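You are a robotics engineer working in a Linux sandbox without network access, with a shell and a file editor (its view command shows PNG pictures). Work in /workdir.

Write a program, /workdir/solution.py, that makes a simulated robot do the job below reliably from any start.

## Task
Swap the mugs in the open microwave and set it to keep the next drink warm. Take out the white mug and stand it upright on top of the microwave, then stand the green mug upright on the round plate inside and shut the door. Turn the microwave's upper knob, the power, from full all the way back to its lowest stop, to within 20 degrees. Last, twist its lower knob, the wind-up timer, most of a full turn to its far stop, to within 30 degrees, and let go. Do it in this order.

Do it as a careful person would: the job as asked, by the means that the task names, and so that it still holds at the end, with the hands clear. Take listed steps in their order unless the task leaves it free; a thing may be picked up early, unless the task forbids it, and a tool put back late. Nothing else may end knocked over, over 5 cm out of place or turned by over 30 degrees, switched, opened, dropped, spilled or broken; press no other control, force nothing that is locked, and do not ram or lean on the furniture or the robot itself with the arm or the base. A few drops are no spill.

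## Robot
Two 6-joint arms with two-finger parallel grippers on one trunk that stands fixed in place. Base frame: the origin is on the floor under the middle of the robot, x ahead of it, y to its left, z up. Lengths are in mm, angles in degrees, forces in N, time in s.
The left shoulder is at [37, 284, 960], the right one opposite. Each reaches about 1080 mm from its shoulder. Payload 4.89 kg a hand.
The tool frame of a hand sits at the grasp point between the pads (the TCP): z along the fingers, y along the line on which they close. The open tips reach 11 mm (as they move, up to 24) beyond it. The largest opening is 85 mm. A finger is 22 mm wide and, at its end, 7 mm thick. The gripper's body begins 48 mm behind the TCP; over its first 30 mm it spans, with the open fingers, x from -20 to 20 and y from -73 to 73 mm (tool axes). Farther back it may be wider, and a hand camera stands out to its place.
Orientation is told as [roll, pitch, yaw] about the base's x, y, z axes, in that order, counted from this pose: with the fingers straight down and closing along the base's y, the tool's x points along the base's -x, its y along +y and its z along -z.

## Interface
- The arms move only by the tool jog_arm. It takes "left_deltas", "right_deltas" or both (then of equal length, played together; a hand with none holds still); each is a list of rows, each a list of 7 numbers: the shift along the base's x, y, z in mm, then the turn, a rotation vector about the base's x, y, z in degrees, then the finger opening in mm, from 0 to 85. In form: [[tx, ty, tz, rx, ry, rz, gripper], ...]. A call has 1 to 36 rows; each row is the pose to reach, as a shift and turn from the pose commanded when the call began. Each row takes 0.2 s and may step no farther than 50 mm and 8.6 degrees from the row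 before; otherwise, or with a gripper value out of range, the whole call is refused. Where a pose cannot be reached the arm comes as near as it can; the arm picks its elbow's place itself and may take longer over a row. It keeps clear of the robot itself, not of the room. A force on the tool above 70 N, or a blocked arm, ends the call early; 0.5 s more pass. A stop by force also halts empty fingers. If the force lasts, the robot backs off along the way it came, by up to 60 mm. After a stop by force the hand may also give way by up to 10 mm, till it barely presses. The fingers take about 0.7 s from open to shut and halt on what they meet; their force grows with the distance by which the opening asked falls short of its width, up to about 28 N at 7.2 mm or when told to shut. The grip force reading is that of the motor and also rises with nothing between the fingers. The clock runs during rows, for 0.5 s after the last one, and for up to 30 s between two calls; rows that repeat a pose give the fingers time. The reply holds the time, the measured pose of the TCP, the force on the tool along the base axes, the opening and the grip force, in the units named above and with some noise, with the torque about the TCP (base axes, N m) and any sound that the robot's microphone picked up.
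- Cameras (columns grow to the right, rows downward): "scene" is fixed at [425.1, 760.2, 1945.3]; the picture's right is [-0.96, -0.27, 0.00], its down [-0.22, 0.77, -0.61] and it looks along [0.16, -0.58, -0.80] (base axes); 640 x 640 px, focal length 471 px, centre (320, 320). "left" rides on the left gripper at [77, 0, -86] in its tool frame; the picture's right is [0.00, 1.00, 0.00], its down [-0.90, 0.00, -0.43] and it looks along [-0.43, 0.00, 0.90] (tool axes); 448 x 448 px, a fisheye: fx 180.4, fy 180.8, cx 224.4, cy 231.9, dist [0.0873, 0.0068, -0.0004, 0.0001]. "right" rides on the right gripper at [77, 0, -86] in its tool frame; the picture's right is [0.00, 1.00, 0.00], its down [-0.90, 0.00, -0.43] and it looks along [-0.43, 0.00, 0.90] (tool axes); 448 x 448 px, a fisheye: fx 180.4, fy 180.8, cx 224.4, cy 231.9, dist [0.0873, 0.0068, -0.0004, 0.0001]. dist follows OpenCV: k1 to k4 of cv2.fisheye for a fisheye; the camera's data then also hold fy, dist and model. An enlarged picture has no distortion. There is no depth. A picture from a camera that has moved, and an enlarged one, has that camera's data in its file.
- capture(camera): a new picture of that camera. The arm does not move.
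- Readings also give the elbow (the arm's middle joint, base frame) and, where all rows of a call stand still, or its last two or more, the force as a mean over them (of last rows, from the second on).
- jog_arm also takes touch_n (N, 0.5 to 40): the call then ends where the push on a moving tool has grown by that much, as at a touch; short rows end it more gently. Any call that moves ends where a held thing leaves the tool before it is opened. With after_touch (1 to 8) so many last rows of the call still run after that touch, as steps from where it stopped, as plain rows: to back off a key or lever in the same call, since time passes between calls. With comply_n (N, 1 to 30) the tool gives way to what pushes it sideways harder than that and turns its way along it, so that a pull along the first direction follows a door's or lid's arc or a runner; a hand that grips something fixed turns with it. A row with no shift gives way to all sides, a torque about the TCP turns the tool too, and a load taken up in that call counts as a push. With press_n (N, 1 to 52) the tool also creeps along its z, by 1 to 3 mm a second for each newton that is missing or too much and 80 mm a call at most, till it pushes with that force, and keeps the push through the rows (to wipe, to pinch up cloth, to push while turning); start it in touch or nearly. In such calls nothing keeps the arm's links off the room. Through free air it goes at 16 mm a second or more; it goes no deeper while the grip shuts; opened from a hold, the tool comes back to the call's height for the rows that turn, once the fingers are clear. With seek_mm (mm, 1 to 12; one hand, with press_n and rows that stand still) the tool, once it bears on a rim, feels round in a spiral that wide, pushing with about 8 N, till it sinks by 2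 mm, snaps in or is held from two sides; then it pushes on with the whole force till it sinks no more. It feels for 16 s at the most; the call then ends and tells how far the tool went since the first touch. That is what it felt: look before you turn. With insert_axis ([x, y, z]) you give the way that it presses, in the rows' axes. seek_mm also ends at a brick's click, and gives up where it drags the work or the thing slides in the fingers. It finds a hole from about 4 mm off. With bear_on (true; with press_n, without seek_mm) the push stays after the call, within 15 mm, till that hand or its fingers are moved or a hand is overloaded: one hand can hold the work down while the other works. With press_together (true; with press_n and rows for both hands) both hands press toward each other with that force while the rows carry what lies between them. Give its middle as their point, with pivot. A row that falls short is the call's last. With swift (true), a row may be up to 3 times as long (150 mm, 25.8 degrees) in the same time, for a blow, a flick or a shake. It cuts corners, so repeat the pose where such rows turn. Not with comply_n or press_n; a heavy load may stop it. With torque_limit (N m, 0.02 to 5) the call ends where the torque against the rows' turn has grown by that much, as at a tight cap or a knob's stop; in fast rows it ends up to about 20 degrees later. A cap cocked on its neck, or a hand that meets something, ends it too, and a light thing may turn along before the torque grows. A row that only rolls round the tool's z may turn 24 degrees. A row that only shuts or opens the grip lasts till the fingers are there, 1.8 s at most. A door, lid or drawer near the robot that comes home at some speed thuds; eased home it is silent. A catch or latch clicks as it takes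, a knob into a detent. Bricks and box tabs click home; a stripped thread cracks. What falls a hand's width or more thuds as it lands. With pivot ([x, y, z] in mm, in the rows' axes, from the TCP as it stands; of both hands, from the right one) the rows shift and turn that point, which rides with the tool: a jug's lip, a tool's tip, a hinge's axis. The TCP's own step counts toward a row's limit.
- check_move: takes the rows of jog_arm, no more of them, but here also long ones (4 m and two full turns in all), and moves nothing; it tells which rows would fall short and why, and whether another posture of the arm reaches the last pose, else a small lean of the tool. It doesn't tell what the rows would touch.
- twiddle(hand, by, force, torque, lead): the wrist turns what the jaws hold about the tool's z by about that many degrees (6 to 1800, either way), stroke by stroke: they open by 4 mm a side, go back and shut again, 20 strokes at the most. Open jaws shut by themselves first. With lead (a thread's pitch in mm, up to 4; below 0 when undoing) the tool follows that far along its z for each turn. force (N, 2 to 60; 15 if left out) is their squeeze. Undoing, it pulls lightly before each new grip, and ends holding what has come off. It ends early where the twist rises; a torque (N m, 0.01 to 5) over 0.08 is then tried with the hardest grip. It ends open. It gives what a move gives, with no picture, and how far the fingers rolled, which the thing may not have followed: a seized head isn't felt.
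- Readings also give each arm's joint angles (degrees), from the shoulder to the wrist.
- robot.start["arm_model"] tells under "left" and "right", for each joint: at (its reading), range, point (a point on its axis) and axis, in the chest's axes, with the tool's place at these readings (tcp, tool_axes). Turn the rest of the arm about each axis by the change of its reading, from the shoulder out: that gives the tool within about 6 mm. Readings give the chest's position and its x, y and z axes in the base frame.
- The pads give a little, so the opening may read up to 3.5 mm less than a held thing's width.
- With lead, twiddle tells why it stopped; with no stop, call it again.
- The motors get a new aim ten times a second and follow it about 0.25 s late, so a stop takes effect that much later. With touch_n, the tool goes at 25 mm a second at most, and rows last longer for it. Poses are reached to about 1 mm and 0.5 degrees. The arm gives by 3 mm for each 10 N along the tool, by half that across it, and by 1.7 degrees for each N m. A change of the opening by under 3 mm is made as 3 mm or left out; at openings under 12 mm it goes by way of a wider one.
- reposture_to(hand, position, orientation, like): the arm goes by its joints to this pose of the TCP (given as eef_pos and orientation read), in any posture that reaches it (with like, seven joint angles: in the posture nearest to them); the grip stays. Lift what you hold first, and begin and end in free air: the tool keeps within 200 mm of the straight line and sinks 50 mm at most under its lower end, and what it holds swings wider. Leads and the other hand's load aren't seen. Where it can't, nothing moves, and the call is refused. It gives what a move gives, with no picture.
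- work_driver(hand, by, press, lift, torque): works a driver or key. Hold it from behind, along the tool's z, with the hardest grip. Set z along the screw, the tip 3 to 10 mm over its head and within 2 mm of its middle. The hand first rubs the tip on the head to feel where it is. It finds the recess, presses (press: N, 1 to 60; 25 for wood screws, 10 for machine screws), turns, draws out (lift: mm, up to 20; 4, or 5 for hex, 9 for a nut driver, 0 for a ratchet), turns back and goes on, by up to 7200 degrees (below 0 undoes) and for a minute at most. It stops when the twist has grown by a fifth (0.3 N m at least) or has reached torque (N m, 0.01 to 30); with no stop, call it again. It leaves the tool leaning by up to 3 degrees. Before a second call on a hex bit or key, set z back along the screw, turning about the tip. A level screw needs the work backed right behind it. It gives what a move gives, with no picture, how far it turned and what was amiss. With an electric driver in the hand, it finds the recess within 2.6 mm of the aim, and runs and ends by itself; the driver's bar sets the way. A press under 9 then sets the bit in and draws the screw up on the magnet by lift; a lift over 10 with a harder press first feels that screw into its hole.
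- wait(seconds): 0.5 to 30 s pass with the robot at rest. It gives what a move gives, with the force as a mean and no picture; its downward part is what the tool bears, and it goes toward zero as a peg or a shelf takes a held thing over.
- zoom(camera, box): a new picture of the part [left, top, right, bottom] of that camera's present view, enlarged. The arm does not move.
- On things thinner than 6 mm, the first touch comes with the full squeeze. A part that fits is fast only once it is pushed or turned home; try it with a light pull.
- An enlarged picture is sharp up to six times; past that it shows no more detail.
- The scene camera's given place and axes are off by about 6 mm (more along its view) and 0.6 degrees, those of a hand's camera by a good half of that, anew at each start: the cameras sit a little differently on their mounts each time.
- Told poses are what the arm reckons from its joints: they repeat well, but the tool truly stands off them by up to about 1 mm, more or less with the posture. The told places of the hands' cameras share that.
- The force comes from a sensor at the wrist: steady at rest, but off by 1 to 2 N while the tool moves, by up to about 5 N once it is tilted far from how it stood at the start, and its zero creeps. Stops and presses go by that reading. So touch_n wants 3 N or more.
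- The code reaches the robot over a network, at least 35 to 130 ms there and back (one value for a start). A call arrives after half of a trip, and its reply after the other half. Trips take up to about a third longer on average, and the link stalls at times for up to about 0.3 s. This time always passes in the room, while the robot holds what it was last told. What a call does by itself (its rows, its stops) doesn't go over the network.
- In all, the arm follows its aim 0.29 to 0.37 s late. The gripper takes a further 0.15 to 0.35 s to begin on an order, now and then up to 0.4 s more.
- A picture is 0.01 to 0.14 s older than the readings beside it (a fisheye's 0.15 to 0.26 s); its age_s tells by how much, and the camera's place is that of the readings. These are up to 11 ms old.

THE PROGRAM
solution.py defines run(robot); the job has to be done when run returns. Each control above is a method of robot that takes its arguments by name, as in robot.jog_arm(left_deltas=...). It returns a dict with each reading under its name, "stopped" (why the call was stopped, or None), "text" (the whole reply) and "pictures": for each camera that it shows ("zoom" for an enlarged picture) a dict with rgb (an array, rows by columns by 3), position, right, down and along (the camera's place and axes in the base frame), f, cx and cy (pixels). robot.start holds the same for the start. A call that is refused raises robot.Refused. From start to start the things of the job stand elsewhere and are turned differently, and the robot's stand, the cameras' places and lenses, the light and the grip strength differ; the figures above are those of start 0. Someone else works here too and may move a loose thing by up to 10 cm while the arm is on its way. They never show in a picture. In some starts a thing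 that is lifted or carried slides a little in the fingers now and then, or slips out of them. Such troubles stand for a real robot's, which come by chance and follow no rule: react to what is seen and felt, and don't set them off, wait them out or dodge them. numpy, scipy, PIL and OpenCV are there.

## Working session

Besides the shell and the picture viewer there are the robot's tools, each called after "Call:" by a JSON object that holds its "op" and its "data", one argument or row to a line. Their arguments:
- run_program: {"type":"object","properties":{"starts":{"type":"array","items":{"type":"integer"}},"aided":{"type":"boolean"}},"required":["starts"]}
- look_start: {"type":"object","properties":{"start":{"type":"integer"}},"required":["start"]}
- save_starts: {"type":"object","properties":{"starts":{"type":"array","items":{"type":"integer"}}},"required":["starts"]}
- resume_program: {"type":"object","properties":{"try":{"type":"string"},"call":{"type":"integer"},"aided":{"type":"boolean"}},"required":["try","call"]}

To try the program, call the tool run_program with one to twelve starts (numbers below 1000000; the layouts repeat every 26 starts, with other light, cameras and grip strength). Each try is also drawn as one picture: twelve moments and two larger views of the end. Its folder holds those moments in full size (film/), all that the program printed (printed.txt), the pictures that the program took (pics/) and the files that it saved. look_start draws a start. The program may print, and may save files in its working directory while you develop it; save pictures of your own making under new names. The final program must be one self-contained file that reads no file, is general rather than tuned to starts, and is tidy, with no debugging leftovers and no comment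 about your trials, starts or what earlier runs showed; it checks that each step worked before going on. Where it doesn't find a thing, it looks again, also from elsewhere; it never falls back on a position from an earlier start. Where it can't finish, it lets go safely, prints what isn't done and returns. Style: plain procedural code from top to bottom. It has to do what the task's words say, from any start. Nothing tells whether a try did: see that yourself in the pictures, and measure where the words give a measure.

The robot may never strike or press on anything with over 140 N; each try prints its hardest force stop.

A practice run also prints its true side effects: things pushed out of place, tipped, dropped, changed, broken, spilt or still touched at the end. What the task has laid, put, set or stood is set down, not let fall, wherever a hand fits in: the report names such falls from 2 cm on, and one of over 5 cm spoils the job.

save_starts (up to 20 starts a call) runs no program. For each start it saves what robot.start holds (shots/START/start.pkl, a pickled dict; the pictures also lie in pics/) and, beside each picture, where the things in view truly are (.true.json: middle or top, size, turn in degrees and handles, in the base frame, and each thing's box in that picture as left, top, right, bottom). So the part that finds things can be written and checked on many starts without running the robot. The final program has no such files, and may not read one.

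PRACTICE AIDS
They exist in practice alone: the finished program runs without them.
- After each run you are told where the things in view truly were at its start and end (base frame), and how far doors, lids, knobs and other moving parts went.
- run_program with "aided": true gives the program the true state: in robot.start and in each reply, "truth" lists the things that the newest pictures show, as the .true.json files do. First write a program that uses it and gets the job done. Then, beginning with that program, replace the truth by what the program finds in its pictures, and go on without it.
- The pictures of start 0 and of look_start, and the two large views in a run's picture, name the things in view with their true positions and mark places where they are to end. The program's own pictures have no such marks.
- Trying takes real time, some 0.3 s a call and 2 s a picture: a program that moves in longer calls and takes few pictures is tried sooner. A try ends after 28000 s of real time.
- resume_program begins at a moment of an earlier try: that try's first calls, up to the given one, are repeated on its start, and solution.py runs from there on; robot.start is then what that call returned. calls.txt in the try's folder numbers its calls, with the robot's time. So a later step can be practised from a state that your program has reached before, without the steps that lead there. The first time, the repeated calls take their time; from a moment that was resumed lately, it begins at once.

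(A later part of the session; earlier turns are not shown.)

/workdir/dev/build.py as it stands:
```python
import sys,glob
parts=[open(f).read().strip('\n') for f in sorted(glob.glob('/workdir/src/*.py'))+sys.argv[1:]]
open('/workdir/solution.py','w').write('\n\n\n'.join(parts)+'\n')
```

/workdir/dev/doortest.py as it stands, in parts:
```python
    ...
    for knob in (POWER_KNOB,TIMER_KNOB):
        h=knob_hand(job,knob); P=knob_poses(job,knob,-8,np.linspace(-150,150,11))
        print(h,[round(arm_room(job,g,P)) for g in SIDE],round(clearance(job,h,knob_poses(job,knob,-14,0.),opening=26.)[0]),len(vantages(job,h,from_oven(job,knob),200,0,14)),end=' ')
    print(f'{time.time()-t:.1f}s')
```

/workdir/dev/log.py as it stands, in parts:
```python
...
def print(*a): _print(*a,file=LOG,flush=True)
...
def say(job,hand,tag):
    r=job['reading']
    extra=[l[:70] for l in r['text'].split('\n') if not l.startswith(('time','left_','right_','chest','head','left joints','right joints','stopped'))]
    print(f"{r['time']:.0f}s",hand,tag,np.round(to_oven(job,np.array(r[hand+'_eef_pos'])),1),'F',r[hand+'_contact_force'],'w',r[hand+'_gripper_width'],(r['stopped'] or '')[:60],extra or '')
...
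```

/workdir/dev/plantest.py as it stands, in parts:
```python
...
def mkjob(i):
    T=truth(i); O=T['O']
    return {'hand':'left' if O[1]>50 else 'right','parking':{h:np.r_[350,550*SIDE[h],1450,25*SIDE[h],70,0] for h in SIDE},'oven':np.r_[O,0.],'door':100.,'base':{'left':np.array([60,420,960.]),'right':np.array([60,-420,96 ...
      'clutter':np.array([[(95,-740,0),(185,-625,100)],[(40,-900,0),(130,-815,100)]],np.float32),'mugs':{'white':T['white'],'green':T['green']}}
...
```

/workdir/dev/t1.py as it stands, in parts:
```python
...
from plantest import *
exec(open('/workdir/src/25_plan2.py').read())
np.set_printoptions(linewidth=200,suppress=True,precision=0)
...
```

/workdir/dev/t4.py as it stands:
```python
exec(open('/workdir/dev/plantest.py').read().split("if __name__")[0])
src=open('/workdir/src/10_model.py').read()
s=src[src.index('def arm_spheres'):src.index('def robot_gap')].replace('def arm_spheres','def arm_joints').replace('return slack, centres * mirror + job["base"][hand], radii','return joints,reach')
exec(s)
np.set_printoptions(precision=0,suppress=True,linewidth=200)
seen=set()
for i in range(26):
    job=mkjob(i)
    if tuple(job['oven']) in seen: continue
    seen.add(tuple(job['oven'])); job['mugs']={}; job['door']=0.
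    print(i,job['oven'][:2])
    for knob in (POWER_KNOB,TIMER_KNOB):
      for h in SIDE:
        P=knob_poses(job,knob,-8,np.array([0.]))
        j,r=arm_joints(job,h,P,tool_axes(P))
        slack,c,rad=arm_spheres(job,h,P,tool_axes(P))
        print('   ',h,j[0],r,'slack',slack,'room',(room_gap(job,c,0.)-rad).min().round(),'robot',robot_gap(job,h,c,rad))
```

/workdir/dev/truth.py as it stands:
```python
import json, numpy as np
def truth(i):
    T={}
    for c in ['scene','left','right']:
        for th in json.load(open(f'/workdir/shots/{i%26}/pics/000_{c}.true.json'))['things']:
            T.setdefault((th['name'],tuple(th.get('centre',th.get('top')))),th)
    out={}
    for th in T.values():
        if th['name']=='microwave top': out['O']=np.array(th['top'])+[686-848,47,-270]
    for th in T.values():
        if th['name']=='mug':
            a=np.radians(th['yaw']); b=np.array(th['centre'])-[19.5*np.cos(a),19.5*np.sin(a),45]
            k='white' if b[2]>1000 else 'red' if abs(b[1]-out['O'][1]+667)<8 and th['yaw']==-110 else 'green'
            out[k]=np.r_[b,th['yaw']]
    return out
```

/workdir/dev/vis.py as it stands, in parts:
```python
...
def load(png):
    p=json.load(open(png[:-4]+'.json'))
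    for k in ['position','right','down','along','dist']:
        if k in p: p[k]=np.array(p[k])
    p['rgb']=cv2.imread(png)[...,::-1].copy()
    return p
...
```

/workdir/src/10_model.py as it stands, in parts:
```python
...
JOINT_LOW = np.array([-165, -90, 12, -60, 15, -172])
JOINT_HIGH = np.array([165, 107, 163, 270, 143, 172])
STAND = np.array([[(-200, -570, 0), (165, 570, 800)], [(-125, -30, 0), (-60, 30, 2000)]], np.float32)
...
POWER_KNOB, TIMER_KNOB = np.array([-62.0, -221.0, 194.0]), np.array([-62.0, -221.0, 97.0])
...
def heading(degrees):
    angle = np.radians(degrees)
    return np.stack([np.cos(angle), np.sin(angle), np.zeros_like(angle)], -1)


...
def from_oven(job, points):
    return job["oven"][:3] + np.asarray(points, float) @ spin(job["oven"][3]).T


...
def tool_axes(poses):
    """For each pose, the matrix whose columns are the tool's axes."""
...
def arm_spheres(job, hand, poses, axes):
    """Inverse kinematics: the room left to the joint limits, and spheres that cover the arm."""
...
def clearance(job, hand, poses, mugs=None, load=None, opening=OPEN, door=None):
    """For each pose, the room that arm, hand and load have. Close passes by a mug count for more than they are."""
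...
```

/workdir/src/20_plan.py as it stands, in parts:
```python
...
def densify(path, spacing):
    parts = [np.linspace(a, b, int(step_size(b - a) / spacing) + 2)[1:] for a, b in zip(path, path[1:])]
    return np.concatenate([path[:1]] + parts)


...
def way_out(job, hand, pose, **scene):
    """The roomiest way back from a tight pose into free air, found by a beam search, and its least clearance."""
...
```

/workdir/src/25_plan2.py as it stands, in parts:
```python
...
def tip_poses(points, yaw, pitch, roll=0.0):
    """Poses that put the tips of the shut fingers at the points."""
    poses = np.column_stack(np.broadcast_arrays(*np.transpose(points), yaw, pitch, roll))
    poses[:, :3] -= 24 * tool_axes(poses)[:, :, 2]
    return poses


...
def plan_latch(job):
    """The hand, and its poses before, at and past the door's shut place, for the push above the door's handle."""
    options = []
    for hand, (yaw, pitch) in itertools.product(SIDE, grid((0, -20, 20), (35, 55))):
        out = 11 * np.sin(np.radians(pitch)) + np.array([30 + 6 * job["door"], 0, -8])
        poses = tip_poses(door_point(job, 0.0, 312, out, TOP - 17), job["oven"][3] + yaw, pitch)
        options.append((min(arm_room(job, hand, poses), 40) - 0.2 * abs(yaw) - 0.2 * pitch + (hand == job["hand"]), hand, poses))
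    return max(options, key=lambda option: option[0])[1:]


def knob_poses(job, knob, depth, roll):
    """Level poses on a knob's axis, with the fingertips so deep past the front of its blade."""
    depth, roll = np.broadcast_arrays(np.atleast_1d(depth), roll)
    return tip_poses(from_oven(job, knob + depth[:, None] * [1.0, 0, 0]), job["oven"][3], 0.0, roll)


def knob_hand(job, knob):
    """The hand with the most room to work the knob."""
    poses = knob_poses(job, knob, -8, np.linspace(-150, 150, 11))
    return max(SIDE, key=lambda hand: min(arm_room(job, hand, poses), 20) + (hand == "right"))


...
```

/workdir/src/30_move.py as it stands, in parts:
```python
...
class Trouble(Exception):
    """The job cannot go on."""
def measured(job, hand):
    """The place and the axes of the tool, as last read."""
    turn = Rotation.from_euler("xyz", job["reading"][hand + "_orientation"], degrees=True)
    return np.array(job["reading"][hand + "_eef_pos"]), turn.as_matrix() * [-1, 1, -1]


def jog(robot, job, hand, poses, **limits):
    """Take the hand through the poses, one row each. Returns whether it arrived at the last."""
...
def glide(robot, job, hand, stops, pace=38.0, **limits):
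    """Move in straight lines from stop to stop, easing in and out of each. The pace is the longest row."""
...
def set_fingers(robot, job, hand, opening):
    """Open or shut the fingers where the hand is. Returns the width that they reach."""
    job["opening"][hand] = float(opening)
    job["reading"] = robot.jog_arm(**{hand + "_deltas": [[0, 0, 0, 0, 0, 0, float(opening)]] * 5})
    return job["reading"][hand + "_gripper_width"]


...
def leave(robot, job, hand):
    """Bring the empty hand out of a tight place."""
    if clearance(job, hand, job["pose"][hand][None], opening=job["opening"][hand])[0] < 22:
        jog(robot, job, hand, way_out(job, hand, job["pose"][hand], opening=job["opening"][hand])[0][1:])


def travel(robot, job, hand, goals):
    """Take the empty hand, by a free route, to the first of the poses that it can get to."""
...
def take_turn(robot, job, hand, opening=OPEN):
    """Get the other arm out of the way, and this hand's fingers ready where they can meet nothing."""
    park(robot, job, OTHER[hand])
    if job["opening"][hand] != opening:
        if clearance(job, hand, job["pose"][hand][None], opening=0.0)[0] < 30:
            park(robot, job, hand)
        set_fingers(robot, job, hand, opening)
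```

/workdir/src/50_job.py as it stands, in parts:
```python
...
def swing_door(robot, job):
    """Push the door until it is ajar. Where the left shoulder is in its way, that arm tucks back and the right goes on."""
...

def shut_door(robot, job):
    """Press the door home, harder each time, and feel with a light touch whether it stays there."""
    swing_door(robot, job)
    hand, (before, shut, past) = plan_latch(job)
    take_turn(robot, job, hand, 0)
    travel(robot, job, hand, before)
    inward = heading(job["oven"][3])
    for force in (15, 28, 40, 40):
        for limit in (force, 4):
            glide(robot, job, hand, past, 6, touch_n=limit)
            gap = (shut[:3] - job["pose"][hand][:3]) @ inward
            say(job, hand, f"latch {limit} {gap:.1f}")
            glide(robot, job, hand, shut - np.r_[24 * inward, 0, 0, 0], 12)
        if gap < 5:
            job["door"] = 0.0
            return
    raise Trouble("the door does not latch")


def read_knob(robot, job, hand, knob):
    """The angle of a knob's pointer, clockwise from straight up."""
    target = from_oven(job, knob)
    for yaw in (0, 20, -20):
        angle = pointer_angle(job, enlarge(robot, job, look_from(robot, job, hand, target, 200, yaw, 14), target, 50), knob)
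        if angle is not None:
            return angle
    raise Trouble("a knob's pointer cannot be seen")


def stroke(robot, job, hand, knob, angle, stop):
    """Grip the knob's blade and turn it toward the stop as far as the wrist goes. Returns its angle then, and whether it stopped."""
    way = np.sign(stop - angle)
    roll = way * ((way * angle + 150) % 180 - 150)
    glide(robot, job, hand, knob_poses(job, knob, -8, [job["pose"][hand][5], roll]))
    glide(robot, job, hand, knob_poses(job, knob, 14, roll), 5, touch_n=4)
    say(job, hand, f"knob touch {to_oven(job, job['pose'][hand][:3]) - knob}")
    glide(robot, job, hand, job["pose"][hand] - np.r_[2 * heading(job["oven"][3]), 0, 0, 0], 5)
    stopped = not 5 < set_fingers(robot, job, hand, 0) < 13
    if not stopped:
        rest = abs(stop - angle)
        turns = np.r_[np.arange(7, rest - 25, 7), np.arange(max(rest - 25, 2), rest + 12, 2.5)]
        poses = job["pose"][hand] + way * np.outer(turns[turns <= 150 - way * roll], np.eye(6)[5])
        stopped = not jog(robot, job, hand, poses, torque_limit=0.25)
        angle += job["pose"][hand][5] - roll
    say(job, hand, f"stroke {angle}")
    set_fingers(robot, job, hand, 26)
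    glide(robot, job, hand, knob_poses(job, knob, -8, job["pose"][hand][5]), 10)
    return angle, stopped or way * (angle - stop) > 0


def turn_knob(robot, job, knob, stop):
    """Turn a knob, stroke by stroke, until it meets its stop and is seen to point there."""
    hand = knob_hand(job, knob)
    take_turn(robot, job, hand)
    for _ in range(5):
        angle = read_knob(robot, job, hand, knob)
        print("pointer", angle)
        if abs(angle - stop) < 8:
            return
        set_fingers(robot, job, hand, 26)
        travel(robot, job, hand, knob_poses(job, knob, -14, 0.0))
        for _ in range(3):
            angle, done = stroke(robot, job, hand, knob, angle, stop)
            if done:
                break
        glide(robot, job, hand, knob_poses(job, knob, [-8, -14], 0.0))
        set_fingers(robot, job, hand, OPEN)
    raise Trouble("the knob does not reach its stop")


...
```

View /workdir/runs/021_start31/film.png

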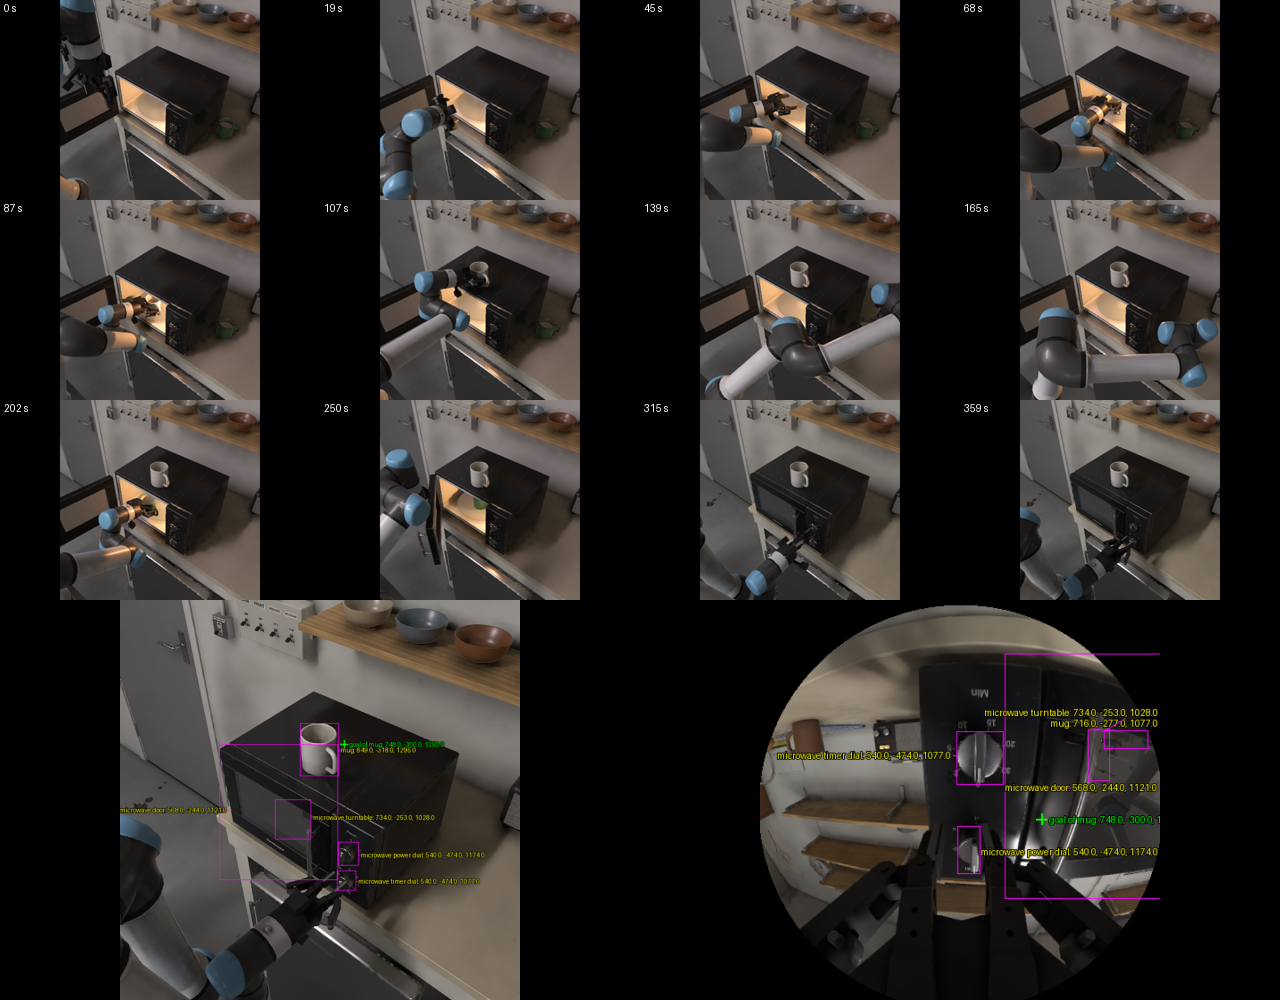

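```bash
cd /workdir && tail -14 runs/021_start31/calls.txt | cut -c1-200; cat dev/x_self.py dev/x_common.py; python - <<'EOF'
import sys; sys.path.insert(0,'dev')
from truth import truth
import collections
d=collections.defaultdict(list)
for i in range(26): d[tuple(truth(i)['O'])].append(i)
for k,v in d.items(): print(k,v)
EOF
```

```text
178 343.4 s capture
179 343.5 s zoom
180 346.4 s jog_arm
181 347.5 s wait
182 347.6 s capture
183 347.7 s zoom
184 350.3 s jog_arm
185 353.4 s jog_arm
186 354.4 s jog_arm
187 355.4 s jog_arm
188 356.4 s jog_arm
189 357.3 s jog_arm
190 358.4 s jog_arm
191 359.3 s jog_arm
import re,pickle
def fk(model,q):
    R=np.array(model['tool_axes'],float).T; p=np.array(model['tcp'],float)
    for j in range(6,-1,-1):
        ax=np.array(model['axis'][j]); 
        if not ax.any(): continue
        T=Rotation.from_rotvec(ax/np.linalg.norm(ax)*(q[j]-model['at'][j]),degrees=True).as_matrix()
        p=T@(p-model['point'][j])+model['point'][j]; R=T@R
    return p+[0,0,960],R
def run(robot):
    np.set_printoptions(precision=1,suppress=True,linewidth=200)
    s=robot.start; out=[]
    for hand in ('left','right'):
      m=s['arm_model'][hand]; q0=np.array(m['at']); p0,R0=fk(m,q0)
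      for q6 in (12,30,60,90,110,125,135,145,155,166) if hand=='left' else (30,135,155):
        for q7 in (-150,-100,-50,0,50,100,150):
          for q5s in (np.linspace(70,268,34),np.linspace(60,-62,21)):
            qs=[q0+(np.array([q0[0],0,0,60,q5s[0],q6,q7])-q0)*k for k in (0.5,)]+[np.array([q0[0],0,0,60,q5,q6,q7]) for q5 in q5s]
            rows=[]
            for q in qs:
                p,R=fk(m,q); rows.append([*(p-p0),*Rotation.from_matrix(R@R0.T).as_rotvec(degrees=True),85])
            try: r=robot.check_move(**{hand+'_deltas':np.array(rows).tolist()})
            except robot.Refused as e: print(e); continue
            t=r['text']; mm=re.search(r'row ([0-9, ]+)',t) if 'short' in t else None
            bad=[int(x) for x in mm.group(1).replace(',',' ').split()] if mm else []
            out.append((hand,np.array(qs),bad,t))
            print(hand,q6,q7,[round(qs[b-1][4]) for b in bad[:1]+bad[-1:]],t[t.find('('):][:70] if bad else '')
    pickle.dump(out,open('self.pkl','wb'))
def say(job,hand,tag):
    r=job['reading']
    extra=[l[:70] for l in r['text'].split('\n') if not l.startswith(('time','left_','right_','chest','head','left joints','right joints','stopped'))]
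    print(tag,r['time'],r[hand+'_eef_pos'],'q',r[hand+'_joint angles'],'F',r[hand+'_contact_force'],'M',r[hand+'_moment'],'w',r[hand+'_gripper_width'],(r['stopped'] or '')[:90],extra)
def true_job(robot):
    s=robot.start
    top=[t for t in s['truth'] if t['name']=='microwave top'][0]['top']
    return {'oven':np.r_[np.array(top)+[-162,47,-270],0.],'door':100.,'base':{'left':np.array([60,420,960.]),'right':np.array([60,-420,960.])},
      'clutter':np.array([[(0,-900,0),(400,-300,100)]],np.float32),'mugs':{},'reading':s,'opening':{'left':85.,'right':85.},
      'pose':{h:np.r_[s[h+'_eef_pos'],0,90,0] for h in SIDE}}
def now(robot,word,camera='scene'):
    return [(t['name'][10:],t.get('now')) for t in robot.capture(camera=camera)['truth'] if word in t['name']]
(np.float64(686.0), np.float64(247.0), np.float64(980.0)) [0, 2, 3, 9, 13, 14, 15, 16, 17, 19, 21, 23]
(np.float64(686.0), np.float64(447.0), np.float64(980.0)) [1, 6, 24]
(np.float64(536.0), np.float64(297.0), np.float64(980.0)) [4, 8, 18, 20]
(np.float64(586.0), np.float64(-253.0), np.float64(980.0)) [5]
(np.float64(736.0), np.float64(497.0), np.float64(980.0)) [7]
(np.float64(486.0), np.float64(347.0), np.float64(980.0)) [10]
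(np.float64(635.0), np.float64(-103.0), np.float64(980.0)) [11, 12]
(np.float64(736.0), np.float64(397.0), np.float64(980.0)) [22]
(np.float64(586.0), np.float64(347.0), np.float64(980.0)) [25]
```

```bash
cd /workdir && cat > dev/x_timer.py <<'EOF'
import re
def run(robot):
    np.set_printoptions(precision=1,suppress=True,linewidth=200)
    s=robot.start
    job={'oven':np.array([586,-253,980,0.]),'reading':s}
    hand='right'
    print(s['right_eef_pos'],s['right_orientation'],s['right_joint angles'])
    p0,R0=measured(job,hand)
    def test(poses):
        first=poses[0].copy(); first[2]+=90; first[0]+=0
        P=np.vstack([first,poses])
        rows=np.c_[P[:,:3]-p0,Rotation.from_matrix(tool_axes(P)@R0.T).as_rotvec(degrees=True),np.full(len(P),26.)]
        t=robot.check_move(right_deltas=rows.tolist())['text']
        return t
    for yaw in (-15,-10,-5,0,5,10,15):
        line=[]
        for pitch in (0,3,6,10,15):
            depth=np.arange(8,-23,-2.)
            P=tip_poses(from_oven(job,TIMER_KNOB+depth[:,None]*[1.,0,0]),float(yaw),float(pitch),0.)
            t=test(P)
            mm=re.search(r'row ([0-9, ]+)',t) if 'short' in t else None
            bad=[int(x) for x in mm.group(1).replace(',',' ').split()] if mm else []
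            line.append((pitch,depth[max(bad[0]-2,0)] if bad else 'ok'))
            if yaw==0 and pitch==0: print(t)
        print(yaw,line)
EOF
python dev/build.py dev/x_timer.py
```

```text
(no output)
```

Call:
{"op": "resume_program", "data": {
  "try": "021_start31",
  "call": 183,
  "aided": true
}}

```text
start 31: the program ran to its end; ended at 352 s after 35 calls; force stops 0; side effects: none; picture: runs/022_start31/film.png
truly, at the start (base frame, mm): mug middle [730.0, -319.0, 1077.0], turned -147.0 degrees; microwave top top [748.0, -300.0, 1250.0], turned -90.0 degrees; mug middle [812.0, -624.0, 1025.0], turned -55.0 degrees; microwave plate top [734.0, -253.0, 1032.0], turned -90.0 degrees; microwave door middle [382.0, -56.0, 1121.0], turned to 100.0 degrees (shut 0.0, open 100.0); microwave power dial middle [540.0, -474.0, 1174.0], turned to 180.0 degrees (shut 0.0, open 180.0); microwave timer dial middle [540.0, -474.0, 1077.0], turned to 0.0 degrees (shut 0.0, open 300.0)
truly, at the end (base frame, mm): mug middle [649.0, -318.0, 1295.0], turned -110.0 degrees; microwave top top [748.0, -300.0, 1250.0], turned -90.0 degrees; mug middle [716.0, -277.0, 1077.0], turned -91.0 degrees; microwave door middle [568.0, -244.0, 1121.0], turned to 0.0 degrees (shut 0.0, open 100.0); microwave power dial middle [540.0, -474.0, 1174.0], turned to 0.0 degrees (shut 0.0, open 180.0); microwave timer dial middle [540.0, -474.0, 1077.0], turned to 0.0 degrees (shut 0.0, open 300.0); microwave turntable middle [734.0, -253.0, 1028.0], turned to -0.2 degrees (shut 0.0, open 90.0)
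truly, parts that move: microwave door turns from 0 (shut) to 100 (open) degrees: 100 at the start, 0 to 100 on the way, 0 at the end; microwave power dial turns from 0 (shut) to 180 (open) degrees: 180 at the start, 0 to 180 on the way, 0 at the end; microwave timer dial turns from 0 (shut) to 300 (open) degrees: 0 at the start, 0 to 0 on the way, 0 at the end; microwave turntable turns from 0 (shut) to 90 (open) degrees: -0 at the start, -0.2 to 0.1 on the way, -0.2 at the end
[466.1, -483.8, 1102.6] [9.2, -67.3, -0.9] [-67.8, -45.1, 0.0, 151.9, 135.5, 25.7, -54.8]
-15 [(0, np.float64(-12.0)), (3, np.float64(-14.0)), (6, np.float64(-12.0)), (10, np.float64(-14.0)), (15, np.float64(-20.0))]
-10 [(0, np.float64(-8.0)), (3, np.float64(-8.0)), (6, np.float64(-6.0)), (10, np.float64(-6.0)), (15, np.float64(-14.0))]
-5 [(0, np.float64(-10.0)), (3, np.float64(-6.0)), (6, np.float64(-4.0)), (10, np.float64(-4.0)), (15, np.float64(-10.0))]
right hand would fall short: row 13, 14, 15, 16, 17 (row 13: the arm would meet the robot's body; short by 4.0 mm and 0.0 degrees; no clear posture reaches the last pose from here; it does with the tool turned by [0.0, 11.0, 11.0] degrees about the base axes)
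0 [(0, np.float64(-14.0)), (3, np.float64(-8.0)), (6, np.float64(-4.0)), (10, np.float64(-4.0)), (15, np.float64(-10.0))]
5 [(0, 'ok'), (3, np.float64(-14.0)), (6, np.float64(-8.0)), (10, np.float64(-6.0)), (15, np.float64(-12.0))]
10 [(0, 'ok'), (3, np.float64(-20.0)), (6, np.float64(-12.0)), (10, np.float64(-8.0)), (15, np.float64(-22.0))]
15 [(0, 'ok'), (3, np.float64(-20.0)), (6, np.float64(-12.0)), (10, np.float64(-16.0)), (15, 'ok')]
```

```bash
cd /workdir && export OMP_NUM_THREADS=1 OPENBLAS_NUM_THREADS=1 && cat > dev/t5.py <<'EOF'
exec(open('/workdir/dev/t4.py').read().split("seen=set()")[0])
job=mkjob(5); job['mugs']={}; job['door']=0.
L={-15:[-12,-14,-12,-14,-20],-10:[-8,-8,-6,-6,-14],-5:[-10,-6,-4,-4,-10],0:[-14,-8,-4,-4,-10],5:[-24,-14,-8,-6,-12],10:[-24,-20,-12,-8,-22],15:[-24,-20,-12,-16,-24]}
for yaw,ds in L.items():
  for pitch,d in zip((0,3,6,10,15),ds):
    P=tip_poses(from_oven(job,TIMER_KNOB+np.array([[d+1.,0,0]])),float(yaw),float(pitch),0.)
    j,r=arm_joints(job,'right',P,tool_axes(P)); s,c,rad=arm_spheres(job,'right',P,tool_axes(P)); c=c[0]
    up=np.linspace(c[0],c[6],200)
    D=cdist(c[17:],up).min(1)
    print(yaw,pitch,d,j[0],r,D[[0,3,4,5,6,7,8]])
EOF
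python dev/t5.py
```

```text
-15 0 -12 [ 39.  16. 160. 266.  66.  -0.] [197.] [187. 134. 120. 106.  85. 102. 120.]
-15 3 -14 [ 39.  10. 161. 258.  66.  -1.] [195.] [183. 128. 122. 116.  95. 113. 131.]
-15 6 -12 [ 38.   4. 161. 248.  67.  -3.] [198.] [185. 131. 133. 135. 112. 131. 150.]
-15 10 -14 [ 38.  -4. 160. 235.  67.  -4.] [198.] [186. 132. 145. 158. 136. 154. 172.]
-15 15 -20 [ 39. -15. 160. 219.  67.  -7.] [197.] [189. 136. 162. 187. 168. 184. 200.]
-10 0 -8 [ 46.  16. 160. 267.  54.  -0.] [195.] [186. 132. 118. 104.  86. 101. 117.]
-10 3 -8 [ 46.  10. 161. 257.  54.  -2.] [196.] [183. 128. 123. 117.  99. 114. 131.]
-10 6 -6 [ 45.   4. 161. 247.  55.  -4.] [199.] [185. 130. 133. 136. 117. 132. 149.]
-10 10 -6 [ 44.  -4. 160. 234.  56.  -7.] [201.] [187. 133. 147. 161. 142. 158. 174.]
-10 15 -14 [ 45. -15. 160. 216.  56. -10.] [198.] [188. 135. 163. 190. 174. 187. 202.]
-5 0 -10 [ 53.  16. 161. 267.  42.  -0.] [192.] [183. 128. 114. 101.  88.  98. 111.]
-5 3 -6 [ 52.  10. 161. 257.  43.  -3.] [197.] [184. 129. 124. 119. 104. 116. 130.]
-5 6 -4 [ 51.   4. 161. 246.  44.  -6.] [200.] [184. 130. 134. 138. 122. 135. 150.]
-5 10 -4 [ 50.  -5. 160. 232.  46. -10.] [202.] [186. 132. 148. 164. 149. 161. 176.]
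-5 15 -10 [ 51. -16. 160. 213.  46. -15.] [202.] [189. 136. 166. 196. 183. 194. 206.]
0 0 -14 [ 60.  16. 161. 267.  30.  -0.] [193.] [183. 128. 115. 101.  93.  99. 109.]
0 3 -8 [ 58.  10. 161. 255.  32.  -5.] [199.] [184. 129. 126. 122. 111. 120. 131.]
0 6 -4 [ 56.   4. 160. 244.  34.  -9.] [204.] [185. 131. 137. 143. 132. 141. 153.]
0 10 -4 [ 56.  -5. 160. 228.  36. -14.] [206.] [186. 133. 152. 171. 159. 169. 180.]
0 15 -10 [ 56. -18. 160. 207.  37. -21.] [205.] [189. 136. 170. 204. 195. 203. 212.]
5 0 -24 [ 68.  16. 161. 267.  17.  -0.] [192.] [183. 128. 114. 100.  97.  99. 105.]
5 3 -14 [ 64.  10. 161. 252.  21.  -8.] [202.] [184. 129. 128. 126. 120. 125. 133.]
5 6 -8 [ 62.   3. 161. 239.  24. -14.] [208.] [185. 131. 141. 151. 144. 150. 158.]
5 10 -6 [ 60.  -7. 160. 221.  27. -21.] [212.] [187. 133. 158. 182. 175. 181. 189.]
5 15 -12 [ 61. -20. 159. 196.  28. -30.] [211.] [190. 138. 178. 218. 212. 217. 223.]
10 0 -24 [ 70.  17. 158. 265.  10.  -0.] [205.] [195. 144. 130. 116. 115. 115. 119.]
10 3 -20 [ 69.   9. 161. 245.  12. -14.] [209.] [183. 128. 133. 138. 136. 138. 142.]
10 6 -12 [ 66.   1. 161. 229.  16. -22.] [217.] [185. 131. 149. 168. 164. 167. 172.]
10 10 -8 [ 64.  -9. 160. 208.  19. -31.] [223.] [189. 136. 169. 202. 197. 201. 206.]
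10 15 -22 [ 66. -29. 159. 171.  20. -46.] [214.] [191. 139. 188. 237. 237. 237. 238.]
15 0 -24 [ 71.  17. 155. 263.   4.  -0.] [221.] [209. 163. 148. 133. 135. 133. 135.]
15 3 -20 [ 70.   5. 161. 226.   6. -29.] [225.] [183. 128. 148. 169. 169. 169. 171.]
15 6 -12 [ 67.  -4. 160. 209.  10. -37.] [232.] [187. 134. 166. 199. 198. 199. 202.]
15 10 -16 [ 67. -21. 159. 176.  13. -52.] [231.] [190. 138. 186. 234. 234. 233. 235.]
15 15 -24 [ 68. -35. 156. 146.  16. -65.] [227.] [206. 159. 208. 257. 260. 257. 256.]
```

```bash
cd /workdir && export OMP_NUM_THREADS=1 OPENBLAS_NUM_THREADS=1 && python - <<'EOF'
import re
def sub(path,a,b):
    s=open(path).read(); assert s.count(a)==1,(path,a,s.count(a)); open(path,'w').write(s.replace(a,b))
sub('src/10_model.py','[165, 107, 163, 270, 143, 172]','[165, 107, 160, 270, 143, 172]')
sub('src/30_move.py','''    if clearance(job, hand, job["pose"][hand][None], opening=job["opening"][hand])[0] < 22:
        jog(robot, job, hand, way_out(job, hand, job["pose"][hand], opening=job["opening"][hand])[0][1:])
''','''    room = clearance(job, hand, job["pose"][hand][None], opening=job["opening"][hand])[0]
    if room < 22:
        path, least = way_out(job, hand, job["pose"][hand], opening=job["opening"][hand])
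        if least >= min(room - 3, 0):
            jog(robot, job, hand, path[1:])
''')
sub('src/25_plan2.py','np.array([30 + 6 * job["door"], 0, -8])','np.array([30 + 6 * job["door"], 20, 0])')
sub('src/25_plan2.py','''its poses before, at and past the door's shut place''','''its poses before, near and at the door's shut place''')
sub('src/25_plan2.py','poses = knob_poses(job, knob, -8, np','poses = knob_poses(job, knob, -5, np')
s=open('src/50_job.py').read()
a=s.index('def shut_door'); b=s.index('def read_knob')
s=s[:a]+'''def shut_door(robot, job):
    """Press the door home slowly, a little deeper each time, and feel with a light touch whether it stays there."""
    swing_door(robot, job)
    hand, (before, near, shut) = plan_latch(job)
    take_turn(robot, job, hand, 0)
    travel(robot, job, hand, before)
    glide(robot, job, hand, near, 6, touch_n=15)
    inward = np.r_[heading(job["oven"][3]), 0, 0, 0]
    for depth in (3, 6, 9):
        for force in (45, 4):
            jog(robot, job, hand, densify(np.array([near, shut + depth * inward]), 1.2), touch_n=min(force, 40))
            gap = (shut - job["pose"][hand]) @ inward
            say(job, hand, f"latch {force} {gap:.1f}")
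            glide(robot, job, hand, near, 12)
        if gap < 5:
            job["door"] = 0.0
            return
    raise Trouble("the door does not latch")


'''+s[b:]
s=s.replace('for force in (45, 4):','for force in (40, 4):').replace('touch_n=min(force, 40)','touch_n=force')
s=s.replace('knob_poses(job, knob, -8, [job["pose"][hand][5], roll])','knob_poses(job, knob, -5, roll)')
s=s.replace('knob_poses(job, knob, -8, job["pose"][hand][5])','knob_poses(job, knob, -5, job["pose"][hand][5])')
s=s.replace('''        set_fingers(robot, job, hand, 26)
        travel(robot, job, hand, knob_poses(job, knob, -14, 0.0))
''','''        travel(robot, job, hand, knob_poses(job, knob, -5, 0.0))
        set_fingers(robot, job, hand, 26)
''').replace('knob_poses(job, knob, [-8, -14], 0.0)','knob_poses(job, knob, -5, 0.0)')
open('src/50_job.py','w').write(s)
EOF
sed -i 's/knob_poses(job,knob,-8,/knob_poses(job,knob,-5,/; s/knob_poses(job,knob,-14,0.),opening=26./knob_poses(job,knob,-5,0.)/' dev/doortest.py
python dev/doortest.py & (python dev/plantest.py $(seq 0 25) | cut -c1-260 > /tmp/plan.txt); wait; grep -c OK /tmp/plan.txt; grep -v ' OK ' /tmp/plan.txt; awk '{print $1,$2,gsub(/\|/,"|")+1,$NF}' /tmp/plan.txt | paste - - | column -t
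```

```text
0 [686. 247.] left [ 0. 85.] 8.0 True 7 4 32 | latch left [ 0. 35.] 84 right [112, 124] 22 211 right [70, 63] 22 192 0.7s
1 [686. 447.] left [ 0. 85.] 8.0 True 7 4 32 | latch left [ 0. 35.] 84 left [131, -21] 22 376 left [120, -21] 22 329 0.7s
4 [536. 297.] left [105.  70.] 8.0 True 7 3 33 | latch left [ 0. 35.] 84 left [80, -70] 22 134 left [57, -70] 22 101 0.7s
5 [ 586. -253.] right [ 0. 85.] 8.0 True 7 4 32 | latch right [ 0. 35.] 84 right [-197, 74] 22 57 right [-197, 8] 3 31 0.7s
7 [736. 497.] left [ 0. 85.] 8.0 True 7 4 32 | latch left [ 0. 35.] 84 left [131, -10] 22 398 left [131, -10] 22 356 0.7s
10 [486. 347.] left [90. 38.] 84.0 True 9 -4 35 | right [75. 38.] 8.0 True 8 2 34 | latch left [ 0. 35.] 84 left [76, -160] 22 91 left [56, -160] 22 56 1.5s
11 [ 635. -103.] right [ 0. 85.] 8.0 True 7 4 32 | latch right [ 0. 35.] 84 right [-109, 131] 22 295 right [-109, 131] 22 142 0.7s
22 [736. 397.] left [ 0. 85.] 8.0 True 7 4 32 | latch left [ 0. 35.] 84 right [131, 50] 17 144 right [108, 50] 17 133 0.7s
25 [586. 347.] left [15. 85.] 8.0 True 7 2 31 | latch left [ 0. 35.] 84 left [118, -50] 22 277 left [75, -50] 22 235 0.7s
52bash: column: command not found
```

```bash
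cd /workdir && ls -la runs/*/views.pkl && cat > dev/data.py <<'EOF'
import pickle,glob,sys,numpy as np,cv2
def load_views(run):
    return pickle.load(open(glob.glob(f'/workdir/runs/{run}*/views.pkl')[0],'rb'))
def sheet(ims,out,cols=4,size=None,labels=None):
    ims=[np.ascontiguousarray(i[...,::-1]) if i.ndim==3 else cv2.cvtColor(i,cv2.COLOR_GRAY2BGR) for i in ims]
    if size: ims=[cv2.resize(i,(size,size),interpolation=cv2.INTER_AREA) for i in ims]
    if labels:
        for im,l in zip(ims,labels): cv2.putText(im,str(l),(3,14),0,0.45,(0,255,255),1)
    while len(ims)%cols: ims.append(np.zeros_like(ims[0]))
    cv2.imwrite(out,np.vstack([np.hstack(ims[i:i+cols]) for i in range(0,len(ims),cols)]))
EOF
python - <<'EOF'
exec(open('/workdir/dev/data.py').read())
V=load_views('021_start27')
for v in V: print(v['n'],v['hand'],v['tag'],v.get('model'),round(v['f']),np.round(v['pose']))
sheet([v['rgb'] for v in V[:24]],'/tmp/a.png',6,300,[v['n'] for v in V[:24]])
EOF
```

```text
-rw-r--r-- 1 agent agent 22963352 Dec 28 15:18 runs/013_start0/views.pkl
-rw-r--r-- 1 agent agent 29008191 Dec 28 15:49 runs/016_start0/views.pkl
-rw-r--r-- 1 agent agent  1208254 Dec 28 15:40 runs/016_start10/views.pkl
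-rw-r--r-- 1 agent agent 38678345 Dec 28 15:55 runs/016_start3/views.pkl
-rw-r--r-- 1 agent agent  1208018 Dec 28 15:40 runs/016_start5/views.pkl
-rw-r--r-- 1 agent agent 33842703 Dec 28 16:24 runs/018_start1/views.pkl
-rw-r--r-- 1 agent agent 13289734 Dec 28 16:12 runs/018_start10/views.pkl
-rw-r--r-- 1 agent agent 32643093 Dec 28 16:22 runs/018_start11/views.pkl
-rw-r--r-- 1 agent agent 38668987 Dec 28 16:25 runs/018_start14/views.pkl
-rw-r--r-- 1 agent agent 38672121 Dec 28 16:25 runs/018_start2/views.pkl
-rw-r--r-- 1 agent agent 25372685 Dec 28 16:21 runs/018_start4/views.pkl
-rw-r--r-- 1 agent agent 25382866 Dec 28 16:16 runs/018_start5/views.pkl
-rw-r--r-- 1 agent agent 25383095 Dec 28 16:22 runs/018_start7/views.pkl
-rw-r--r-- 1 agent agent 29007530 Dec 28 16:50 runs/019_start0/views.pkl
-rw-r--r-- 1 agent agent 30216784 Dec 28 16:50 runs/019_start11/views.pkl
-rw-r--r-- 1 agent agent 29006614 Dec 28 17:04 runs/020_start0/views.pkl
-rw-r--r-- 1 agent agent 42904620 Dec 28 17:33 runs/021_start27/views.pkl
-rw-r--r-- 1 agent agent 33838711 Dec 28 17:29 runs/021_start31/views.pkl
-rw-r--r-- 1 agent agent 43503967 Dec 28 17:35 runs/021_start36/views.pkl
-rw-r--r-- 1 agent agent 35055849 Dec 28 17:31 runs/021_start37/views.pkl
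0 left ['run', 'find_oven', 'look'] fisheye 180 [ 370.  330. 1460.  -10.   55.    0.]
1 right ['run', 'find_oven', 'look'] fisheye 180 [ 370. -330. 1460.   10.   55.    0.]
2 left ['run', 'find_oven', 'calibrate', 'look_from', 'look'] fisheye 180 [ 537.  371. 1258.   21.   35.   55.]
3 left ['run', 'find_oven', 'calibrate', 'enlarge', 'oven_zoom'] None 239 [ 537.  371. 1258.   21.   35.   55.]
4 left ['run', 'find_oven', 'calibrate', 'look_from', 'look'] fisheye 180 [ 526.  479. 1258.   -9.   35.  -55.]
5 left ['run', 'find_oven', 'calibrate', 'enlarge', 'oven_zoom'] None 235 [ 526.  479. 1258.   -9.   35.  -55.]
6 left ['run', 'find_oven', 'calibrate', 'look_from', 'look'] fisheye 180 [ 506.  422. 1233.    6.   25.    0.]
7 left ['run', 'find_oven', 'calibrate', 'enlarge', 'oven_zoom'] None 237 [ 506.  422. 1233.    6.   25.    0.]
8 left ['run', 'take_out_white', 'bring', 'find_white', 'look_from', 'look'] fisheye 180 [ 585.  491. 1209.  -10.   28.    0.]
9 left ['run', 'take_out_white', 'bring', 'find_white', 'enlarge'] None 487 [ 585.  491. 1209.  -10.   28.    0.]
10 left ['run', 'take_out_white', 'bring', 'find_white', 'look_from', 'look'] fisheye 180 [ 596.  360. 1209.   20.   28.    0.]
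11 left ['run', 'take_out_white', 'bring', 'find_white', 'enlarge'] None 484 [ 596.  360. 1209.   20.   28.    0.]
12 left ['run', 'take_out_white', 'bring', 'move_mug', 'see_again', 'look'] fisheye 180 [ 717.  428. 1137.   26.    4.    0.]
13 left ['run', 'take_out_white', 'bring', 'move_mug', 'see_again', 'enlarge'] None 490 [ 717.  428. 1137.   26.    4.    0.]
14 left ['run', 'take_out_white', 'bring', 'move_mug', 'look', 'hold'] fisheye 180 [ 844.  486. 1128.   35.   12.    0.]
15 left ['run', 'take_out_white', 'bring', 'find_white', 'look_from', 'look'] fisheye 180 [ 585.  491. 1209.  -10.   28.    0.]
16 left ['run', 'take_out_white', 'bring', 'find_white', 'enlarge'] None 483 [ 585.  491. 1209.  -10.   28.    0.]
17 left ['run', 'take_out_white', 'bring', 'find_white', 'look_from', 'look'] fisheye 180 [ 596.  360. 1209.   20.   28.    0.]
18 left ['run', 'take_out_white', 'bring', 'find_white', 'enlarge'] None 484 [ 596.  360. 1209.   20.   28.    0.]
19 left ['run', 'take_out_white', 'bring', 'move_mug', 'see_again', 'look'] fisheye 180 [ 735.  467. 1113.   36.   16.    0.]
20 left ['run', 'take_out_white', 'bring', 'move_mug', 'see_again', 'enlarge'] None 393 [ 735.  467. 1113.   36.   16.    0.]
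21 left ['run', 'take_out_white', 'bring', 'move_mug', 'look', 'hold'] fisheye 180 [ 806.  509. 1106.   44.   19.    0.]
22 left ['run', 'take_out_white', 'bring', 'move_mug', 'look', 'lifted'] fisheye 180 [ 806.  509. 1110.   44.   19.    0.]
23 left ['run', 'take_out_white', 'bring', 'move_mug', 'look', 'carried'] fisheye 180 [ 806.  509. 1110.   44.   19.    0.]
24 left ['run', 'take_out_white', 'bring', 'move_mug', 'look', 'down'] fisheye 180 [ 760.  447. 1105.    4.   19.    0.]
25 left ['run', 'take_out_white', 'bring', 'move_mug', 'see_again', 'look'] fisheye 180 [ 702.  442. 1109.    4.   17.    0.]
26 left ['run', 'take_out_white', 'bring', 'move_mug', 'see_again', 'enlarge'] None 346 [ 702.  442. 1109.    4.   17.    0.]
27 left ['run', 'take_out_white', 'bring', 'move_mug', 'see_again', 'look'] fisheye 180 [ 681.  417. 1124.   28.   28.    0.]
28 left ['run', 'take_out_white', 'bring', 'move_mug', 'see_again', 'enlarge'] None 421 [ 681.  417. 1124.   28.   28.    0.]
29 left ['run', 'take_out_white', 'bring', 'move_mug', 'look', 'hold'] fisheye 180 [ 762.  447. 1076.   41.   26.    0.]
30 left ['run', 'take_out_white', 'bring', 'move_mug', 'look', 'lifted'] fisheye 180 [ 706.  428. 1109.   30.   26.    0.]
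31 left ['run', 'take_out_white', 'bring', 'move_mug', 'look', 'carried'] fisheye 180 [ 758.  400. 1327.    0.   26.    0.]
32 left ['run', 'take_out_white', 'bring', 'move_mug', 'look', 'down'] fisheye 180 [ 770.  401. 1312.    0.   26.    0.]
33 left ['run', 'take_out_white', 'bring', 'move_mug', 'see_again', 'look'] fisheye 180 [ 707.  402. 1329.   -2.   25.    0.]
34 left ['run', 'take_out_white', 'bring', 'move_mug', 'see_again', 'enlarge'] None 372 [ 707.  402. 1329.   -2.   25.    0.]
35 right ['run', 'put_in_green', 'bring', 'find_green', 'look_from', 'look'] fisheye 180 [ 661. -210. 1281.   35.   55.    0.]
36 right ['run', 'put_in_green', 'bring', 'find_green', 'look_from', 'look'] fisheye 180 [ 618.  -52. 1281.   -5.   55.    0.]
37 right ['run', 'put_in_green', 'bring', 'find_green', 'enlarge', 'counter_zoom'] None 308 [ 618.  -52. 1281.   -5.   55.    0.]
38 right ['run', 'put_in_green', 'bring', 'find_green', 'enlarge'] None 922 [ 618.  -52. 1281.   -5.   55.    0.]
39 right ['run', 'put_in_green', 'bring', 'find_green', 'look_from', 'look'] fisheye 180 [ 807.    3. 1243.   25.   65.    0.]
40 right ['run', 'put_in_green', 'bring', 'find_green', 'enlarge'] None 625 [ 807.    3. 1243.   25.   65.    0.]
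41 right ['run', 'put_in_green', 'bring', 'move_mug', 'calibrate', 'look_from', 'look'] fisheye 180 [ 535.  379. 1246.   20.   35.   55.]
42 right ['run', 'put_in_green', 'bring', 'move_mug', 'calibrate', 'enlarge', 'oven_zoom'] None 238 [ 535.  379. 1246.   20.   35.   55.]
43 right ['run', 'put_in_green', 'bring', 'move_mug', 'calibrate', 'look_from', 'look'] fisheye 180 [ 494.  360. 1217.    8.   38.  -50.]
44 right ['run', 'put_in_green', 'bring', 'move_mug', 'calibrate', 'enlarge', 'oven_zoom'] None 309 [ 494.  360. 1217.    8.   38.  -50.]
45 right ['run', 'put_in_green', 'bring', 'move_mug', 'calibrate', 'look_from', 'look'] fisheye 180 [ 510.  405. 1235.   14.   24.   -2.]
46 right ['run', 'put_in_green', 'bring', 'move_mug', 'calibrate', 'enlarge', 'oven_zoom'] None 230 [ 510.  405. 1235.   14.   24.   -2.]
47 right ['run', 'put_in_green', 'bring', 'move_mug', 'see_again', 'look'] fisheye 180 [ 862.    9. 1100.   50.   60.    0.]
48 right ['run', 'put_in_green', 'bring', 'move_mug', 'see_again', 'enlarge'] None 402 [ 862.    9. 1100.   50.   60.    0.]
49 right ['run', 'put_in_green', 'bring', 'move_mug', 'look', 'hold'] fisheye 180 [ 890.   42. 1042.   50.   60.    0.]
50 right ['run', 'put_in_green', 'bring', 'move_mug', 'look', 'lifted'] fisheye 180 [ 889.   41. 1070.   50.   60.    0.]
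51 right ['run', 'put_in_green', 'bring', 'move_mug', 'look', 'carried'] fisheye 180 [ 715.   55. 1074.   60.   60.    0.]
52 right ['run', 'put_in_green', 'bring', 'move_mug', 'look', 'down'] fisheye 180 [ 715.   56. 1041.   60.   60.    0.]
53 right ['run', 'put_in_green', 'bring', 'move_mug', 'see_again', 'look'] fisheye 180 [ 694.   21. 1100.   60.   60.    0.]
54 right ['run', 'put_in_green', 'bring', 'move_mug', 'see_again', 'enlarge'] None 398 [ 694.   21. 1100.   60.   60.    0.]
55 left ['run', 'put_in_green', 'bring', 'move_mug', 'see_again', 'look'] fisheye 180 [ 652.   44. 1041.   11.   25.    0.]
56 left ['run', 'put_in_green', 'bring', 'move_mug', 'see_again', 'enlarge'] None 364 [ 652.   44. 1041.   11.   25.    0.]
57 left ['run', 'put_in_green', 'bring', 'move_mug', 'look', 'hold'] fisheye 180 [ 714.   56. 1024.   11.   26.    0.]
58 left ['run', 'put_in_green', 'bring', 'move_mug', 'look', 'lifted'] fisheye 180 [ 707.   55. 1090.   11.   26.    0.]
59 left ['run', 'put_in_green', 'bring', 'move_mug', 'look', 'carried'] fisheye 180 [ 710.  434. 1114.    4.   26.    0.]
60 left ['run', 'put_in_green', 'bring', 'move_mug', 'look', 'down'] fisheye 180 [ 809.  440. 1093.   10.   26.    0.]
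61 left ['run', 'put_in_green', 'bring', 'move_mug', 'see_again', 'look'] fisheye 180 [ 745.  433. 1106.    4.   22.    0.]
62 left ['run', 'put_in_green', 'bring', 'move_mug', 'see_again', 'enlarge'] None 371 [ 745.  433. 1106.    4.   22.    0.]
63 left ['run', 'turn_power_down', 'turn_knob', 'read_knob', 'look_from', 'look'] fisheye 180 [ 526.  226. 1235.    0.   14.    0.]
64 left ['run', 'turn_power_down', 'turn_knob', 'read_knob', 'enlarge'] None 843 [ 526.  226. 1235.    0.   14.    0.]
65 left ['run', 'turn_power_down', 'turn_knob', 'read_knob', 'look_from', 'look'] fisheye 180 [ 526.  226. 1235.    0.   14.    0.]
66 left ['run', 'turn_power_down', 'turn_knob', 'read_knob', 'enlarge'] None 843 [ 526.  226. 1235.    0.   14.    0.]
67 left ['run', 'wind_timer', 'turn_knob', 'read_knob', 'look_from', 'look'] fisheye 180 [ 526.  226. 1138.    0.   14.    0.]
68 left ['run', 'wind_timer', 'turn_knob', 'read_knob', 'enlarge'] None 843 [ 526.  226. 1138.    0.   14.    0.]
69 left ['run', 'wind_timer', 'turn_knob', 'read_knob', 'look_from', 'look'] fisheye 180 [ 526.  226. 1138.    0.   14.    0.]
70 left ['run', 'wind_timer', 'turn_knob', 'read_knob', 'enlarge'] None 843 [ 526.  226. 1138.    0.   14.    0.]
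```

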